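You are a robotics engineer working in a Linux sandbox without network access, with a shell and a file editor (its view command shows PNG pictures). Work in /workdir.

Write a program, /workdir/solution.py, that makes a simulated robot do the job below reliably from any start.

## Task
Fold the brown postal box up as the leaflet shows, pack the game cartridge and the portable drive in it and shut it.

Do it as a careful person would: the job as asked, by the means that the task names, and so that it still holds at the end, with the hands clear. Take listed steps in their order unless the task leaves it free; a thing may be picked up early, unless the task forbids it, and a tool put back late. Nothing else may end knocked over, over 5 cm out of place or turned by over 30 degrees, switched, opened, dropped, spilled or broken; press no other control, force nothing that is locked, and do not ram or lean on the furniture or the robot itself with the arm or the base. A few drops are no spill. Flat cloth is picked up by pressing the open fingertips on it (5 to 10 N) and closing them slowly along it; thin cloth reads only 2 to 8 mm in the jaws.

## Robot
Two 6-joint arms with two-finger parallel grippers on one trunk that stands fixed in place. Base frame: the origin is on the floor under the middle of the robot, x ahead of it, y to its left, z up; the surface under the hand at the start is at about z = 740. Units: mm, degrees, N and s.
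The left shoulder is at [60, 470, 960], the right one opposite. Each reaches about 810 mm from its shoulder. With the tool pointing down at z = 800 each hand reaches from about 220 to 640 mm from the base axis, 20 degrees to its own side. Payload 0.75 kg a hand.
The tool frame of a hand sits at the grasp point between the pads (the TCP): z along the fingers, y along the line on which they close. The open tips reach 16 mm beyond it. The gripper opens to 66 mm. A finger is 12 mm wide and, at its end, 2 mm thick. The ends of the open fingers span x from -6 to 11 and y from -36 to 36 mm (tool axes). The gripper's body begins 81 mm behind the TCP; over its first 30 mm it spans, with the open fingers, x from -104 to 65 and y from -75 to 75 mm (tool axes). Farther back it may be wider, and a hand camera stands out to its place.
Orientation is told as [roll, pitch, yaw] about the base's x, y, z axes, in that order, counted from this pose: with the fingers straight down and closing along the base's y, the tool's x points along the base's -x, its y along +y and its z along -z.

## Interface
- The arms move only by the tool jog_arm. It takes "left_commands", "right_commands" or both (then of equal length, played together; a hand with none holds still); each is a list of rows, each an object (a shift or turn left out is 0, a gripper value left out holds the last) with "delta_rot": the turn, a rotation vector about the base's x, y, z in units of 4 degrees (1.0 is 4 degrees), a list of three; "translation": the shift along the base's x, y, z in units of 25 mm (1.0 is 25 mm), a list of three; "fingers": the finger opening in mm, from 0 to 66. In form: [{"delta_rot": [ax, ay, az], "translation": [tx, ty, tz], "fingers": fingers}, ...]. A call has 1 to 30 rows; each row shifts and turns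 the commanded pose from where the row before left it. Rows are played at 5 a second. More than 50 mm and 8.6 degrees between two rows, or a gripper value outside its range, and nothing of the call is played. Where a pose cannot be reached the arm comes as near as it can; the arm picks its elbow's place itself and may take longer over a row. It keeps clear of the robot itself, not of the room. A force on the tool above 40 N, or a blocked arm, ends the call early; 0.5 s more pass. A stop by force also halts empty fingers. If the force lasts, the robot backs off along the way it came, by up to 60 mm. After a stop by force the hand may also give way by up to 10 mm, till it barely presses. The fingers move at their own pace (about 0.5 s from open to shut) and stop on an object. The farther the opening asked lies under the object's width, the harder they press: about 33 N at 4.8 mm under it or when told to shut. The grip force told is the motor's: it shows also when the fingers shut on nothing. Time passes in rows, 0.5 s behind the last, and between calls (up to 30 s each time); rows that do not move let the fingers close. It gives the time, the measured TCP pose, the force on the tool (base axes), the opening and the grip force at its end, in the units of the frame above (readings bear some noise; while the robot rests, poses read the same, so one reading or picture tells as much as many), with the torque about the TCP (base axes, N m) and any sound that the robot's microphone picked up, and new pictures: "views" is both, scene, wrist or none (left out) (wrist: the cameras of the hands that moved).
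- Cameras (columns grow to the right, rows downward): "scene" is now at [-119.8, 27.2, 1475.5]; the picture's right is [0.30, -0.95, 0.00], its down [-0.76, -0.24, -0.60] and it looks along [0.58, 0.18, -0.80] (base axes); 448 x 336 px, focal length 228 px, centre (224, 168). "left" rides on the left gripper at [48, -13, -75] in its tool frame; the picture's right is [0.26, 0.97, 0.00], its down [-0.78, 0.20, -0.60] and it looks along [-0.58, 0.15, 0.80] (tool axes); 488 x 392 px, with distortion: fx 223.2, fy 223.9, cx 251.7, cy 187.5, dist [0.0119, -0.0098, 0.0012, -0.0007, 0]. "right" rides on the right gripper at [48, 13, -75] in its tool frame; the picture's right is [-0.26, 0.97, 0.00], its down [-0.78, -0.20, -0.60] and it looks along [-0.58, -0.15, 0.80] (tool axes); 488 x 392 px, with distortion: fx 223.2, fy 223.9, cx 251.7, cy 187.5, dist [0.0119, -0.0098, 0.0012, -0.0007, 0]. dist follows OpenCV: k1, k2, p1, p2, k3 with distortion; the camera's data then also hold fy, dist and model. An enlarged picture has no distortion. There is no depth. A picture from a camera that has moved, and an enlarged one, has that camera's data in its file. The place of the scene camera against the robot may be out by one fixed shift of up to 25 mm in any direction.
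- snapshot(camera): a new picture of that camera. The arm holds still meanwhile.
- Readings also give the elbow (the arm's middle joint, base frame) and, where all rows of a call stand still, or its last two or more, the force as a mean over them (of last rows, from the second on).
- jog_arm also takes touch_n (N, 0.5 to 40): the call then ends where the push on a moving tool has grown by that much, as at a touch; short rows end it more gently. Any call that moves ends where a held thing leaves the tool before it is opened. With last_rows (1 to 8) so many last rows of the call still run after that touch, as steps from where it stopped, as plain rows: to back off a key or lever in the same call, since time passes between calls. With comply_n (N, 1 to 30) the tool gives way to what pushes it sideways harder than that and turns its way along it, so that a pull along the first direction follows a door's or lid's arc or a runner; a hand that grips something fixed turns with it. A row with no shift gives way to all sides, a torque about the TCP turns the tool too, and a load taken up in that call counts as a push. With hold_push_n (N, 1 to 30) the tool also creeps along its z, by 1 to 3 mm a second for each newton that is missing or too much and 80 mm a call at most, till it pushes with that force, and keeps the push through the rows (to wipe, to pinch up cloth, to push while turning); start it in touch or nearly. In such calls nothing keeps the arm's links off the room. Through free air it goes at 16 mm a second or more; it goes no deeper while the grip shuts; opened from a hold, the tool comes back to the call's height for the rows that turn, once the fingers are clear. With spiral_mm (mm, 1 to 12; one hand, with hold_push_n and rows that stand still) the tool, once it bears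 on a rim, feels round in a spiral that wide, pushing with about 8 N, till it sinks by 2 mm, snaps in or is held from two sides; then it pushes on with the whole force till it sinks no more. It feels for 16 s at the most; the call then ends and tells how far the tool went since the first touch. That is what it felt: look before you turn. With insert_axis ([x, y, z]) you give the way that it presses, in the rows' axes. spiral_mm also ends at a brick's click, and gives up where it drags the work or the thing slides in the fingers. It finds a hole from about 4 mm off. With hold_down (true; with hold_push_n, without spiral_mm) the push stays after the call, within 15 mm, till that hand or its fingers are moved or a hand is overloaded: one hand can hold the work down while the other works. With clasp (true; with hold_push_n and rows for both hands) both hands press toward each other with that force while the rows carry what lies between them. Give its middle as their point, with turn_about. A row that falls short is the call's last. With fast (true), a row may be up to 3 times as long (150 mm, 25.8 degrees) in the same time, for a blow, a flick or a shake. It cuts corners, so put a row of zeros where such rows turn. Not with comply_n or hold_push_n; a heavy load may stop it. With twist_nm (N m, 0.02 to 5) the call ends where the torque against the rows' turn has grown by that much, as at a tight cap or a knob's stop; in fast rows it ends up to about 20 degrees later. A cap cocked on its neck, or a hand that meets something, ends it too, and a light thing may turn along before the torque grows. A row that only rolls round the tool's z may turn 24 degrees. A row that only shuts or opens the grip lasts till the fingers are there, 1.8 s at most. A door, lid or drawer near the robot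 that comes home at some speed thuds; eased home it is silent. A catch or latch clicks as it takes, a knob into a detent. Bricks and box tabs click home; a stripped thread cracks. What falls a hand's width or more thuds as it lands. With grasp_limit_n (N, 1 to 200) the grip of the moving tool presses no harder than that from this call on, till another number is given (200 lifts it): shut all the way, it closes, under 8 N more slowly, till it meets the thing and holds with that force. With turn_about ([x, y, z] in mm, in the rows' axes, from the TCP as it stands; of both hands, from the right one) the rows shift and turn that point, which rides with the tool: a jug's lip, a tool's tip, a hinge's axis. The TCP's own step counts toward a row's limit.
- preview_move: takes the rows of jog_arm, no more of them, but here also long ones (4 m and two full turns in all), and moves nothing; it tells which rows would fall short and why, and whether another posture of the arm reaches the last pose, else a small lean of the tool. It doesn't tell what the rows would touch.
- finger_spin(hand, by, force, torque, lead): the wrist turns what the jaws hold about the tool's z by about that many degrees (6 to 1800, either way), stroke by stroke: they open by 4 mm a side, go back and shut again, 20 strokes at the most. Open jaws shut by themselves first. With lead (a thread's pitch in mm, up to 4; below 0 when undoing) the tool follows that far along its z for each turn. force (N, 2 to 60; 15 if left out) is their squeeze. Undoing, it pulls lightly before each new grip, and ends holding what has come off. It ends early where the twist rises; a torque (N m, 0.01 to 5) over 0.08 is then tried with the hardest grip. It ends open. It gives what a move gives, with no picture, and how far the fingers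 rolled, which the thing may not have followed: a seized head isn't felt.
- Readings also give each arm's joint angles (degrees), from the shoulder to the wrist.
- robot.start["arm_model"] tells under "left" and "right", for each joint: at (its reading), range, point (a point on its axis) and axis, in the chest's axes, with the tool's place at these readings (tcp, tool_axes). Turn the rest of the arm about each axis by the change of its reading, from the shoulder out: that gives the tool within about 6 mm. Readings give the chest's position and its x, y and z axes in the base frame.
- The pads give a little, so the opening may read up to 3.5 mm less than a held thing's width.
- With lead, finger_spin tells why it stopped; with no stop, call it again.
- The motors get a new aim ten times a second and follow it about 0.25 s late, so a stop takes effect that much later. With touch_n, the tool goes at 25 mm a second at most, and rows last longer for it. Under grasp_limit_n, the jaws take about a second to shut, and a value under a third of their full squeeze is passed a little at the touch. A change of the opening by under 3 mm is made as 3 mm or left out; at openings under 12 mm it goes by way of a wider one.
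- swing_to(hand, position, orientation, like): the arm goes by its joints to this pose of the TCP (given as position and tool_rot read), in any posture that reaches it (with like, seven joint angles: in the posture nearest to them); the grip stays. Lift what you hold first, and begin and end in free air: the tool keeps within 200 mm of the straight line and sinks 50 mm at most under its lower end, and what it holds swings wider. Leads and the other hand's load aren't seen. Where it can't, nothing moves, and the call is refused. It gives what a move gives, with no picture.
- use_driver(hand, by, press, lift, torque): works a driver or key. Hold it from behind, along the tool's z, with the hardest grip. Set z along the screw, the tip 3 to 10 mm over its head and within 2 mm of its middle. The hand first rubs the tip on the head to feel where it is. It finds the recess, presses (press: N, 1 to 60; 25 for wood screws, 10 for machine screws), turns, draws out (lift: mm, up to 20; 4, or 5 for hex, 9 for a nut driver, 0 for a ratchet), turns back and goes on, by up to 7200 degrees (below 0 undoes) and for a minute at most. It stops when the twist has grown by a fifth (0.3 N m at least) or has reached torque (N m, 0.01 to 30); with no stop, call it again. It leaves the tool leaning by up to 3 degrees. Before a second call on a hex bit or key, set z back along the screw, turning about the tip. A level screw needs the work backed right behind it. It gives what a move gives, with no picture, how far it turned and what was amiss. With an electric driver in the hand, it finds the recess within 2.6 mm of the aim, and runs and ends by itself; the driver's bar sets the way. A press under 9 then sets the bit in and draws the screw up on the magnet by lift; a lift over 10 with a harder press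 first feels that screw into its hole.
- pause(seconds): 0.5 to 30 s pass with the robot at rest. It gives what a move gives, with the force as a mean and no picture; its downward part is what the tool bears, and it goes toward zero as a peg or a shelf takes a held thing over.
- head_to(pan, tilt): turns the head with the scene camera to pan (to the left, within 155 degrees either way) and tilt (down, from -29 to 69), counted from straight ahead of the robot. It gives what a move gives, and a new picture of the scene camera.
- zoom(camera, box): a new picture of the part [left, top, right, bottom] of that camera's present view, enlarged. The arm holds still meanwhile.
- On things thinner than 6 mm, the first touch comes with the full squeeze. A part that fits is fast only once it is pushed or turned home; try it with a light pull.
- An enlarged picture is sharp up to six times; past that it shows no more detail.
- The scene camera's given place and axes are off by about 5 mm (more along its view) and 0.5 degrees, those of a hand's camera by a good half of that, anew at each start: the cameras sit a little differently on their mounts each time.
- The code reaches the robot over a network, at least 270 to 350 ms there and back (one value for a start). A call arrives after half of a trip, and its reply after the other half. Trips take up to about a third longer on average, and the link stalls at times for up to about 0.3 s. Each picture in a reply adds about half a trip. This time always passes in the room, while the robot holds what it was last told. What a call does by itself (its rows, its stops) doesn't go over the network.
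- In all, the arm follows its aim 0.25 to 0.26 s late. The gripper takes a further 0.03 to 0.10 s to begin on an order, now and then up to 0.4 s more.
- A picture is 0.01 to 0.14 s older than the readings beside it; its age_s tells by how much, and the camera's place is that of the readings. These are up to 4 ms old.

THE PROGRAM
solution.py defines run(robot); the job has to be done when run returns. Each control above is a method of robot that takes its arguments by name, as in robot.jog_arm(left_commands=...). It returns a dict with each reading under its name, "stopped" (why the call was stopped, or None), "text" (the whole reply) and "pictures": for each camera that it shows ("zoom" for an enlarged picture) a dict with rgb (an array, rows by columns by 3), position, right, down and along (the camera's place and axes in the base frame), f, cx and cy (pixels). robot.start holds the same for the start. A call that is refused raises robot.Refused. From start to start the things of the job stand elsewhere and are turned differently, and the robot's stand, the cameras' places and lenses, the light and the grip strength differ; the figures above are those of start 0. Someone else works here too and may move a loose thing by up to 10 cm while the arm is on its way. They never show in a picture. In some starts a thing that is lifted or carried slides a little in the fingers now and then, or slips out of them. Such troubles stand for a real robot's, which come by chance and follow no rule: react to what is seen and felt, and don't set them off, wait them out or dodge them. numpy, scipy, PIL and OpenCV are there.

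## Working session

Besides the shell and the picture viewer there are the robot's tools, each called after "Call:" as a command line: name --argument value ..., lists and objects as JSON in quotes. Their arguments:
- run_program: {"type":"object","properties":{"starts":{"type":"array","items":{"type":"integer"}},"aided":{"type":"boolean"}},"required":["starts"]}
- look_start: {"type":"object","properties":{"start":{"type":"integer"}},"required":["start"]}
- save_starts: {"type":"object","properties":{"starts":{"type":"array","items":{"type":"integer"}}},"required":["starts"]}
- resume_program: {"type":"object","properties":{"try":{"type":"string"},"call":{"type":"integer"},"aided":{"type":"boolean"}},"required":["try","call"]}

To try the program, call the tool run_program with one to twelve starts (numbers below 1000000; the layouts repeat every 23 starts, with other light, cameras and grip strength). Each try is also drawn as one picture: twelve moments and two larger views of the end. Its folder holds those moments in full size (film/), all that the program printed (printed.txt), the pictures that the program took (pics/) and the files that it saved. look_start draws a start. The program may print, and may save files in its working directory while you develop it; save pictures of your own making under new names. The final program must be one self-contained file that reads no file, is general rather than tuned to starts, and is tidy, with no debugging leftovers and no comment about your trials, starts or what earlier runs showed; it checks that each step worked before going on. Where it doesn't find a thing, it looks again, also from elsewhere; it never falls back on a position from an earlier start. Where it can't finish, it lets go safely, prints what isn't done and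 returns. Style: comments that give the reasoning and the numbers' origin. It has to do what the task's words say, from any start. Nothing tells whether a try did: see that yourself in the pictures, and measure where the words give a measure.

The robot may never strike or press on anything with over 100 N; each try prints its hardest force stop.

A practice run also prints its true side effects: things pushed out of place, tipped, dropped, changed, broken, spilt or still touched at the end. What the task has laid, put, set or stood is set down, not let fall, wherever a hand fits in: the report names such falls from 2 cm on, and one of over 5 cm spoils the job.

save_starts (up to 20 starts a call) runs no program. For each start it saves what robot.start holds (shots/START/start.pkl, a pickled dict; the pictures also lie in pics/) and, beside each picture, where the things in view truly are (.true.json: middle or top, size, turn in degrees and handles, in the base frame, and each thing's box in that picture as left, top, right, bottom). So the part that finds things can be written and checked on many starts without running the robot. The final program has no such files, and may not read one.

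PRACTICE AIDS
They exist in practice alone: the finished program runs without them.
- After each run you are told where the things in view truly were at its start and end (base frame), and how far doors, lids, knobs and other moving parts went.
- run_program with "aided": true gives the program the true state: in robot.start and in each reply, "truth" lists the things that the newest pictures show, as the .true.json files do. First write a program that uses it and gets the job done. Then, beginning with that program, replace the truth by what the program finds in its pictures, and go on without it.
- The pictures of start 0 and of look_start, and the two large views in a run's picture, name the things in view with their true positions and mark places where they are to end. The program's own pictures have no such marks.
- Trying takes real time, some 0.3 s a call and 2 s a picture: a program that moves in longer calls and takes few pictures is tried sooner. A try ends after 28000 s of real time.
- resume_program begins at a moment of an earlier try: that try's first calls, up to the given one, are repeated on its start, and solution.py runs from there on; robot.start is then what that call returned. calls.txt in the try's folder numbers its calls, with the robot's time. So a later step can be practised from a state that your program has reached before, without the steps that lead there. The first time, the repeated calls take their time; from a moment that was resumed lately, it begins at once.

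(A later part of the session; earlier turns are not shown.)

```bash
cd /workdir; ls; ls dev runs | head -120; ps aux | grep -v grep | grep python | head; nproc; free -g
```

```text
build.py
cal20.pkl
dev
feas.py
geo.py
last.sh
log.txt
mont.py
pics
runs
shots
solution.py
start0
t.py
tab.py
dev:
base.py
ctl.py
dbg.py
devtools.py
e1.py
e2.py
e3.py
fold.py
fold_old.py
kin.py
p1.py
p2.py
pass1.txt
u.py
vis.py

runs:
002_start1
004_start0
005_start20
006_start20
007_start20
008_start4
008_start6
009_start20
010_start20
011_start20
012_start20
013_start20
014_start20
015_start20
016_start20
017_start20
018_start20
019_start20
020_start20
021_start20
022_start20
023_start20
024_start20
025_start20
026_start20
027_start20
028_start20
029_start20
030_start20
031_start20
032_start20
033_start20
034_start20
035_start20
036_start20
037_start20
038_start20
039_start20
040_start0
040_start13
040_start21
041_start20
042_start17
043_start20
044_start0
045_start0
2
               total        used        free      shared  buff/cache   available
Mem:               3           0           3           0           0           3
Swap:              0           0           0
```

```bash
cd /workdir; cat dev/kin.py dev/ctl.py
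```

```text
DOWN=np.diag([-1.,1.,-1.])
def from_rpy(rpy): return Rot.from_euler('xyz',rpy,degrees=True).as_matrix()@DOWN
def turn_between(A,B): return Rot.from_matrix(B@A.T).as_rotvec(degrees=True)
SHOULDER={'left':np.array([60,470,960.]),'right':np.array([60,-470,960.])}
FLANGE=np.array([[0,0,1],[0,1,0],[-1,0,0.]])
UPPER=np.hypot(60,300); FORE=300.; HAND=199.7
def _rx(a): c,s=np.cos(np.radians(a)),np.sin(np.radians(a)); return np.array([[1,0,0],[0,c,-s],[0,s,c]])
def _ry(a): c,s=np.cos(np.radians(a)),np.sin(np.radians(a)); return np.array([[c,0,s],[0,1,0],[-s,0,c]])
def _rz(a): c,s=np.cos(np.radians(a)),np.sin(np.radians(a)); return np.array([[c,-s,0],[s,c,0],[0,0,1]])
def joints_of(reply,hand):
    q=np.delete(np.array(reply[hand+'_joint angles'],float),2)
    if hand=='left': q[[0,3,5]]*=-1
    return q
def forward(hand,q):
    p=SHOULDER[hand].copy(); R=_rz(q[0]); A=[R[:,2]]; P=[p]
    for turn,ax,a,d in ((_ry,1,q[1],[60,0,300]),(_ry,1,q[2]-90,[200,0,0]),(_rx,0,q[3],[100,0,0]),(_ry,1,q[4],[104.7,0,0]),(_rx,0,q[5],[95,0,0])):
        A.append(R[:,ax]); P.append(p); R=R@turn(a); p=p+R@d
    return p,R@FLANGE,np.array(A),np.array(P)
def arm_jacobian(hand,q):
    p,_,A,P=forward(hand,q); return np.r_[np.cross(A,p-P).T*np.pi/180,A.T]
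def inverse(hand,p,R,near):
    w=p-HAND*R[:,2]-SHOULDER[hand]; r=np.hypot(w[0],w[1]); L=min(np.hypot(r,w[2]),UPPER+FORE-0.01)
    q0=np.degrees(np.arctan2(w[1],w[0]))
    lift=np.arctan2(w[2],r)+np.arccos((UPPER**2+L*L-FORE**2)/(2*UPPER*L))
    q1=np.degrees(np.arctan2(300,60)-lift)
    bend=np.degrees(np.arccos((L*L-UPPER**2-FORE**2)/(2*UPPER*FORE)))
    q2=bend+90-np.degrees(np.arctan2(300,60))
    M=(_rz(q0)@_ry(q1+q2-90)).T@R@FLANGE.T
    q4=np.degrees(np.arccos(np.clip(M[0,0],-1,1))); q3=np.degrees(np.arctan2(M[1,0],-M[2,0])); q5=np.degrees(np.arctan2(M[0,1],M[0,2]))
    options=[np.array([q0,q1,q2,q3,q4,q5]),np.array([q0,q1,q2,q3+180,-q4,q5+180])]
    options=[(q+180)%360-180 for q in options]
    return min(options,key=lambda q:abs(q-near)@[1,1,1,3,1,1])
FRICTION=np.array([0.25,0.55,0.42,0.1,0.1,0.15])
LOWER=np.array([-175,-104,2,-175,-105,-175.]); UPPER_END=np.array([175,70,178,175,126,175.]); UP=np.array([0,0,1.])
STIFFNESS=np.array([0.9,4.6,4.2,0.18,0.65,0.18])
TIP=np.array([3.2,0,16.])
class Halted(Exception): pass
def tool_axes(point,close):
    z=unit(point); y=unit(np.asarray(close,float)-z*(z@close)); return np.c_[np.cross(y,z),y,z]
def tcp_for(tip,R,side=0,opening=0):
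    return np.asarray(tip,float)-R@(TIP+[0,side*opening/2,0])
def blend(a,b,t):
    return a[0]+t*(b[0]-a[0]),rotv(t*turn_between(a[1],b[1]))@a[1]
class Hand:
    pressing=False
    def __init__(s,name,reply):
        s.name=name; s.offset=np.zeros(6); s.shift=np.zeros(3); s.local=np.zeros(6); s.mount=nominal_mount(name)
        s.read(reply); s.cmd=s.told; s.bias=np.array([0,-0.8,-0.3,0,0,0]); s.sense=np.zeros(6); s.goal=s.q.copy(); s.grip=66.
    def read(s,reply):
        s.told=np.array(reply[s.name+'_position'],float),from_rpy(reply[s.name+'_tool_rot'])
        s.q=joints_of(reply,s.name); q=inverse(s.name,*s.told,s.q)
        if abs(q-s.q).max()<0.6: s.q=(s.q+q)/2
        s.opening=reply[s.name+'_gripper_width']; s.force=np.array(reply[s.name+'_ft_force']); s.squeeze=reply[s.name+'_gripper_force']
    def pose_at(s,q):
        p,R,_,_=forward(s.name,q+s.offset); return p+s.shift+s.local[:3],rotv(s.local[3:])@R
    @property
    def pose(s): return s.pose_at(s.q)
    def tip(s,side=0):
        p,R=s.pose; return p+R@(TIP+[0,side*s.opening/2,0])
    def joints_for(s,p,R,near=None):
        near=s.q if near is None else near
        return inverse(s.name,p-s.shift-s.local[:3],rotv(-s.local[3:])@R,near+s.offset)-s.offset
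    def path(s,poses):
        qs=[]; q=np.array([0,20,100,0,60,0.])
        for i,(p,R,*_) in enumerate(poses):
            q=s.joints_for(p,R,q)
            if q[4]<0: q=(q*[1,1,1,1,-1,1]+[0,0,0,180,0,180]+180)%360-180
            if np.linalg.norm(s.pose_at(q)[0]-p)>0.5: q=q*np.nan
            qs.append(q)
        return np.array(qs)
    def ease(s,poses):
        qs=s.path(poses)
        if np.isnan(qs).any() or (len(qs)>1 and abs(np.diff(qs[:,[3,5]],axis=0)).max()>150): return -99
        return min((qs-LOWER).min(),(UPPER_END-qs).min(),qs[:,4].min()-15,qs[:,2].min()-20)
    def spring(s,q,force,at):
        J=arm_jacobian(s.name,q+s.offset); F=np.asarray(force,float)
        return (J[:3].T@F*180/np.pi+J[3:].T@np.cross(at-s.pose_at(q)[0],F))/1000/STIFFNESS
    def false_force(s,a,b):
        qa,qb=s.path([a,b]); J=arm_jacobian(s.name,qa)*np.r_[[180/np.pi/1000]*3,1,1,1][:,None]
        return -np.linalg.solve(J.T,FRICTION*STIFFNESS*np.sign(qb-qa))[:3]
    def rows(s,qs,grips,springs):
        rows=[]; prev=s.q
        for q,g,spring in zip(qs,grips,springs):
            if rows or spring is not None and s.pressing: step=(q-(prev if rows else s.goal))/0.1
            else: step=np.sign(q-prev)*np.maximum(abs(q-prev)-0.06,0)/0.08
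            s.sense=np.clip(s.sense+step,-1,1); prev=q; s.pressing=spring is not None and abs(spring).max()>0.3
            p,R,_,_=forward(s.name,q+s.bias+FRICTION*s.sense*(0.7 if s.pressing else 1)+(0 if spring is None else spring))
            d,w=p-s.cmd[0],turn_between(s.cmd[1],R); k=min(1,49/(np.linalg.norm(d)+1e-9),8.5/(np.linalg.norm(w)+1e-9)); d,w=d*k,w*k
            s.cmd=(s.cmd[0]+d,rotv(w)@s.cmd[1]); row={'translation':(d/25).tolist(),'delta_rot':(w/4).tolist()}
            if g is not None: row['fingers']=s.grip=float(np.clip(g,0,66))
            rows.append(row)
        s.goal=prev
        return rows
    def learn(s,gain=0.5):
        s.bias=np.clip(s.bias+gain*np.clip(s.goal-s.q,-1,1),-2.5,2.5)
class Rig:
    def __init__(s,robot):
        s.robot=robot; s.calls=0; s.hands={n:Hand(n,robot.start) for n in('left','right')}; s.left,s.right=s.hands['left'],s.hands['right']; s.last=robot.start
    def call(s,name,**k):
        r=getattr(s.robot,name)(**k); s.calls+=1
        if 'left_position' in r:
            for h in s.hands.values(): h.read(r)
            s.last=r
        return r
    def play(s,hand,qs,grips=None,learn=True,springs=None,**k):
        springs=springs or [None]*len(qs)
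        grips=[None]*len(qs) if grips is None else list(grips)
        for i in range(0,len(qs),30):
            final=i+30>=len(qs)
            r=s.call('jog_arm',**{hand.name+'_commands':hand.rows(qs[i:i+30],grips[i:i+30],springs[i:i+30])},**{a:b for a,b in k.items() if final or a!='views'})
            trouble=r['stopped'] or next((f'{a}: {b}' for a,b in r.items() if 'out of reach' in a),None)
            if trouble:
                hand.cmd=hand.told; hand.sense[:]=0; hand.pressing=False; raise Halted(trouble)
            if learn: hand.learn()
        return r
    def follow(s,hand,poses,grips=None,**k):
        qs=[]; springs=[]; q=hand.q
        for p,R,*push in poses:
            q=hand.joints_for(p,R,q); qs.append(q); springs.append(hand.spring(q,*push) if push else None)
        return s.play(hand,qs,grips,springs=springs,**k)
    def line(s,hand,p,R=None,grip=None,step=25,turn=6,**k):
        a=hand.pose; b=(np.asarray(p,float),a[1] if R is None else R)
        n=int(max(np.linalg.norm(b[0]-a[0])/step,np.linalg.norm(turn_between(a[1],b[1]))/turn))+1
        return s.follow(hand,[blend(a,b,(i+1)/n) for i in range(n)],[grip]*n,**k)
    def swing(s,hand,p,R,grip=None,**k):
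        q=hand.path([(np.asarray(p,float),R)])[0]; n=1
        while True:
            qs=np.linspace(hand.q,q,n+1); P=[forward(hand.name,x)[:2] for x in qs]
            if all(np.linalg.norm(b[0]-a[0])<36 and np.linalg.norm(turn_between(a[1],b[1]))<7.2 for a,b in zip(P,P[1:])): break
            n+=1
        return s.play(hand,qs[1:],[grip]*n,**k)
    def sync(s,hand):
        p,R=hand.cmd; q=hand.q.copy()
        if hand.name=='left': q[[0,3,5]]*=-1
        s.call('swing_to',hand=hand.name,position=p.tolist(),orientation=Rot.from_matrix(R@DOWN.T).as_euler('xyz',degrees=True).tolist(),like=np.insert(q,2,0).tolist())
    def settle(s,hand,p,R,tol=1.0,tries=3):
        for _ in range(tries):
            if np.linalg.norm(hand.pose[0]-p)<tol: break
            s.follow(hand,[(p,R)])
    def wrist_view(s,hand,reply=None):
        reply=reply or s.call('snapshot',camera=hand.name)
        v=View(reply['pictures'][hand.name]); p,R=hand.pose
        v.p,v.R,v.anchor=p+R@hand.mount[0],R@hand.mount[1],p.copy(); hide_fingers(v,p,R,hand.opening)
        return v
    def calibrate(s,hand,box,poses,free_box):
        seen=[]
        for p,R in poses:
            s.swing(hand,p,R,grip=66); r=s.call('snapshot',camera=hand.name)
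            if not seen:
                *hand.mount,quality,_=calibrate_mount(hand.name,r['pictures'][hand.name],hand.opening)
            v=s.wrist_view(hand,r); first=not seen
            _,info=fit([v],box,np.zeros(6),np.zeros(len(NAMES)),[12,12,12,4,4,4] if first else [4,4,4,2,2,2],(45,30,18,10,5,3) if first else (20,10,5,3))
            seen.append((hand.q.copy(),v.anchor,v.R@hand.mount[1].T,np.hypot(info['sd'][-6:],[.4,.4,.4,.15,.15,.15])))
            x=np.r_[hand.offset,hand.shift]; prior=np.array([1,1,1,2.5,2.5,2.5,15,15,15.])
            for _ in range(3):
                H=np.diag(1/prior**2); g=-x/prior**2
                for q,p,R,sd in seen:
                    pf,Rf,_,_=forward(hand.name,q+x[:6]); J=np.c_[arm_jacobian(hand.name,q+x[:6]),np.eye(6)[:,:3]]/sd[:,None]
                    e=np.r_[p-pf-x[6:],turn_between(Rf,R)]/sd; H+=J.T@J; g+=J.T@e
                x=x+np.linalg.solve(H,g)
            hand.offset,hand.shift=x[:6],x[6:]
            hand.local[:]=0; log('cal',hand.name,info['n'],info['share'],x,e*sd)
    def look(s,hand,box,box_sd=(2,2,1),q_sd=None,radii=(14,8,4,3),cam_sd=(1,1,1,.4,.4,.4),tag=''):
        v=s.wrist_view(hand); qs=np.zeros(len(NAMES))
        for n,sd in (q_sd or {}).items(): qs[IDX[n]]=sd
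        new,info=fit([v],box,[box_sd[0],box_sd[1],0,0,0,box_sd[2]],qs,cam_sd,radii)
        hand.local+=info['x'][-6:]
        show(tag,v,new,info); s.info=info
        return new
```

```bash
cd /workdir; cat dev/fold.py dev/p1.py build.py
```

```text
SPRING=21.0
WIDE=(40,25,14,8,4,3)
def sind(a): return np.sin(np.radians(a))
def cosd(a): return np.cos(np.radians(a))
class Crease:
    """Hand poses across a flat-lying crease: u runs outward over the panel, z up from the table."""
    def __init__(s,box,name,along,length,flip=1,tilt=0):
        Rs,ps=box.frames(); k=IDX[name]; j=PARENT[k]
        s.name,s.along,s.length,s.flip,s.tilt=name,along,length,flip,tilt
        a=Rs[j]@AXIS[k]; s.a=unit(a*[1,1,0]); s.u=np.cross(UP,s.a)
        s.o=Rs[j]@(PIVOT[k]+abs(AXIS[k])*along)+ps[j]; s.o[2]=TABLE
    def at(s,box): return Crease(box,s.name,s.along,s.length,s.flip,s.tilt)
    def pose(s,u,z,lean,opening,press=None,inward=0,share=0):
        c=s.u*cosd(lean)+UP*sind(lean); R=tool_axes(rotv(c*s.tilt)@(s.u*sind(lean)-UP*cosd(lean)),c*s.flip)
        low=-4.75*np.sign(R[2,0])*min(1,abs(s.tilt)/3); foot=s.o+s.u*(u-2.8)+UP*z
        p=foot-R@(TIP+[low,-s.flip*(opening/2+2.8),0])
        return (p,R) if press is None else (p,R,-UP*press-s.u*inward,foot+c*opening*share)
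    def local(s,P): return np.array([(P-s.o)@s.u,P[2]-TABLE])
    def opening_for(s,u,angle,lean):
        e=np.array([s.length*cosd(angle)+HALF_T*sind(angle),s.length*sind(angle)-HALF_T*cosd(angle)+HALF_T])-[u-2.8,2.5]
        return e@[cosd(lean),sind(lean)]-2.8-0.0875*max(0,e@[-sind(lean),cosd(lean)])
FLOOR=2.5
def best_crease(hand,box,name,along,length):
    options=[Crease(box,name,along,length,f,t) for f in (1,-1) for t in (0,-12,12,-22,22)]
    score=[min(hand.ease([c.pose(-18,FLOOR,a,g) for a,g in ((-3,64),(15,60),(30,55),(45,45),(45,10))]),15)-abs(c.tilt)/4 for c in options]
    c=options[int(np.argmax(score))]; log(name,'flip',c.flip,'tilt',c.tilt,'ease',max(score)); return c
def let_go(rig,c,u0,lean,height):
    L=rig.left; gs=np.linspace(L.opening,66,int((66-L.opening)/7)+3)[1:]
    rig.follow(L,[c.pose(u0,FLOOR,lean,g,8) for g in gs]+[c.pose(u0,FLOOR,lean,66,8)],list(gs)+[66],learn=False,grasp_limit_n=200,views='wrist'); tips(c,'open')
    rig.follow(L,[c.pose(u0,4+height*t,lean*(1-t*t),66) for t in np.linspace(0.1,1,10)],learn=False)
def prise(rig,box,c,reach):
    L=rig.left; name,length=c.name,c.length; g0=min(66,length+reach+3); u0=-reach; N=14; level=-2.5; c=c.at(box)
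    rig.swing(L,*c.pose(u0,27+length*sind(box[name]),level,g0),grip=g0); box=see(rig,box,{name:5},'above'); c=c.at(box); t=box[name]
    for z in (17,9): rig.line(L,*c.pose(u0,z,level,g0),step=4)
    rig.follow(L,[c.pose(u0,z,level,g0,f,0,0.35) for z,f in ((5,0),(FLOOR,0),(FLOOR,3),(FLOOR,N/2),(FLOOR,N))],learn=False)
    u0=c.local(L.tip(-c.flip))[0]; span=length*cosd(t)-u0
    rig.follow(L,[c.pose(u0,FLOOR,level,span,N,0,0.3)]*3,[span-8]*3,learn=False,grasp_limit_n=8); tips(c,'close')
    u0=c.local(L.tip(-c.flip))[0]; depth=length*sind(t)
    def gap(a): return np.sqrt(length**2-(depth-u0*sind(a))**2)-u0*cosd(a)-2*a/45
    a=level; held=True
    for top,n in ((10,8),(20,5),(32,5),(45,5)):
        leans=np.linspace(a,top,n+1)[1:]; a=top
        ff=L.false_force(c.pose(u0,FLOOR,a-1,span),c.pose(u0,FLOOR,a,span))[2]
        rig.follow(L,[c.pose(u0,FLOOR,x,gap(x),np.clip(N-ff/2,11,17),1,np.interp(x,[level,level+1.5],[0.3,0])) for x in leans],[gap(top)-12]*n,learn=False,grasp_limit_n=4.5 if top<25 else 7); tips(c,'lift')
        held=L.opening>gap(top)-9
        if not held: break
        if top<25 and t<3: rig.call('pause',seconds=3)
    if held: rig.call('pause',seconds=4)
    let_go(rig,c,u0,a,42); box[name]=27 if held else 5
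    return see(rig,box,{name:10},'prised')
def fold_over(rig,box,c,end_gap,hold,most=30):
    L=rig.left; name,length=c.name,c.length; c=c.at(box); t=box[name]
    E=lambda t:np.array([length*cosd(t)+1.5*sind(t)-u0,length*sind(t)-1.5*cosd(t)-1.5])
    u0=max(length*cosd(t)+1.5*sind(t)+3-66,-most)
    for z in (E(t)[1]+10,8): rig.line(L,*c.pose(u0,z,0,66),step=8); tips(c,'down')
    rig.follow(L,[c.pose(u0,z,0,66,f) for z,f in ((5,0),(FLOOR,0),(FLOOR,3),(FLOOR,6),(FLOOR,10))],learn=False); tips(c,'press')
    u0=c.local(L.tip(-c.flip))[0]; g=E(t)[0]-0.0875*E(t)[1]
    rig.follow(L,[c.pose(u0,FLOOR,0,g,10)]*3,[g-4]*3,learn=False,grasp_limit_n=7)
    leans=np.linspace(0,45,11)[1:]; gs=g-(g-38)*(leans/45)**1.4
    rig.follow(L,[c.pose(u0,FLOOR,a,g,10,1) for a,g in zip(leans,gs)],gs-3*(1-leans/45),learn=False,views='wrist'); tips(c,'lean')
    for part in np.linspace(38,end_gap,9)[1:].reshape(2,-1):
        rig.follow(L,[c.pose(u0,FLOOR,45,g,10,1) for g in part],part,learn=False,views='wrist'); tips(c,'shut')
    rig.call('pause',seconds=hold); let_go(rig,c,u0,45,55); box[name]=80
    return see(rig,box,{name:10},'folded')
def pinch_pose(c,angle,radius,offset=0):
    d=c.u*cosd(angle)+UP*sind(angle); n=np.cross(c.a,d); R=tool_axes(rotv(n*c.tilt)@-d,n*c.flip)
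    return tcp_for(c.o+UP*HALF_T+d*radius+n*offset,R),R
def push_pose(c,angle,radius,tool,opening):
    """The outer finger's tip on the outer face of the panel."""
    d=c.u*cosd(angle)+UP*sind(angle); n=np.cross(c.a,d)
    dt=c.u*cosd(tool)+UP*sind(tool); nt=np.cross(c.a,dt); R=tool_axes(rotv(nt*c.tilt)@-dt,nt*c.flip)
    return tcp_for(c.o+UP*HALF_T+d*radius-n*HALF_T,R,-c.flip,opening),R

def raise_panel(rig,box,name,along,length,reach,end_gap,hold,most=30):
    L=rig.left; c=best_crease(L,box,name,along,length); rig.line(L,L.pose[0]*[1,1,0]+[0,0,max(850,L.pose[0][2])])
    rig.swing(L,*c.pose(-reach,90,0,66),grip=66); rig.sync(L)
    for _ in range(5):
        box=prise(rig,box,c,reach)
        if box[name]>20: break
    return fold_over(rig,box,c,end_gap,hold,most)
def ear_pose(box,name,angle,flip,depth=11,radius=34):
    b=box.copy(); b[name]=angle; Rs,ps=b.frames(); k=IDX[name]; sx=1 if name[-1]=='+' else -1; sy=np.sign(PIVOT[k][1])
    R=tool_axes(-sx*Rs[k][:,0],flip*Rs[k][:,2])
    return tcp_for(Rs[k]@[sx*(132.6-depth),sy*(60.7+radius),0]+ps[k],R),R
def fold_ear(rig,box,name,over=148):
    L=rig.left; t=box[name]
    flip=max((1,-1),key=lambda f:L.ease([ear_pose(box,name,a,f) for a in np.linspace(t,over,6)]))
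    log(name,'flip',flip,L.ease([ear_pose(box,name,a,flip) for a in np.linspace(t,over,6)]))
    rig.swing(L,*ear_pose(box,name,t,flip,-40),grip=30); box=see(rig,box,{name:5},'ear'); t=box[name]
    for d in (-8,11): rig.line(L,*ear_pose(box,name,t,flip,d),step=8)
    rig.follow(L,[ear_pose(box,name,t,flip)]*3,[0]*3,grasp_limit_n=15,views='wrist'); log('pinch',L.opening,truth())
    for part in np.linspace(t,over,25)[1:].reshape(2,-1):
        rig.follow(L,[ear_pose(box,name,a,flip) for a in part],learn=False,views='wrist'); log('turn',L.opening,truth())
    rig.call('pause',seconds=8)
    rig.follow(L,[ear_pose(box,name,a,flip) for a in np.linspace(over,92,10)[1:]],learn=False)
    rig.follow(L,[ear_pose(box,name,92,flip,d) for d in (11,11,11,0,-15,-30,-45)],[24]*7,grasp_limit_n=200); box[name]=88
    return see(rig,box,{name:10},'eared')
def run(robot):
    rig,ex=begin(robot); box=ex['box']; L=rig.left
    for name in ('side-','side+'):
        box=raise_panel(rig,box,name,0,48.1,12.5,9,10,20)
    checkpoint('sides',box=box)
    for name in ('front ear-','back ear-','back ear+','front ear+'):
        rig.line(L,L.pose[0]*[1,1,0]+[0,0,max(850,L.pose[0][2])]); box=fold_ear(rig,box,name)
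    checkpoint('ears',box=box)
import sys,base64,zlib
main=sys.argv[1]; src=''.join(open(f'dev/{f}.py').read()+'\n' for f in ('vis','kin','ctl','fold','dbg','devtools'))
ck=None
if len(sys.argv)>2:
    import pickle
    raw=open(sys.argv[2],'rb').read(); ck=base64.b64encode(zlib.compress(raw)).decode(); print('resume at call',pickle.loads(raw)[0]['calls'])
open('solution.py','w').write(src+f'CK={ck!r}\n'+open(f'dev/{main}.py').read())
```

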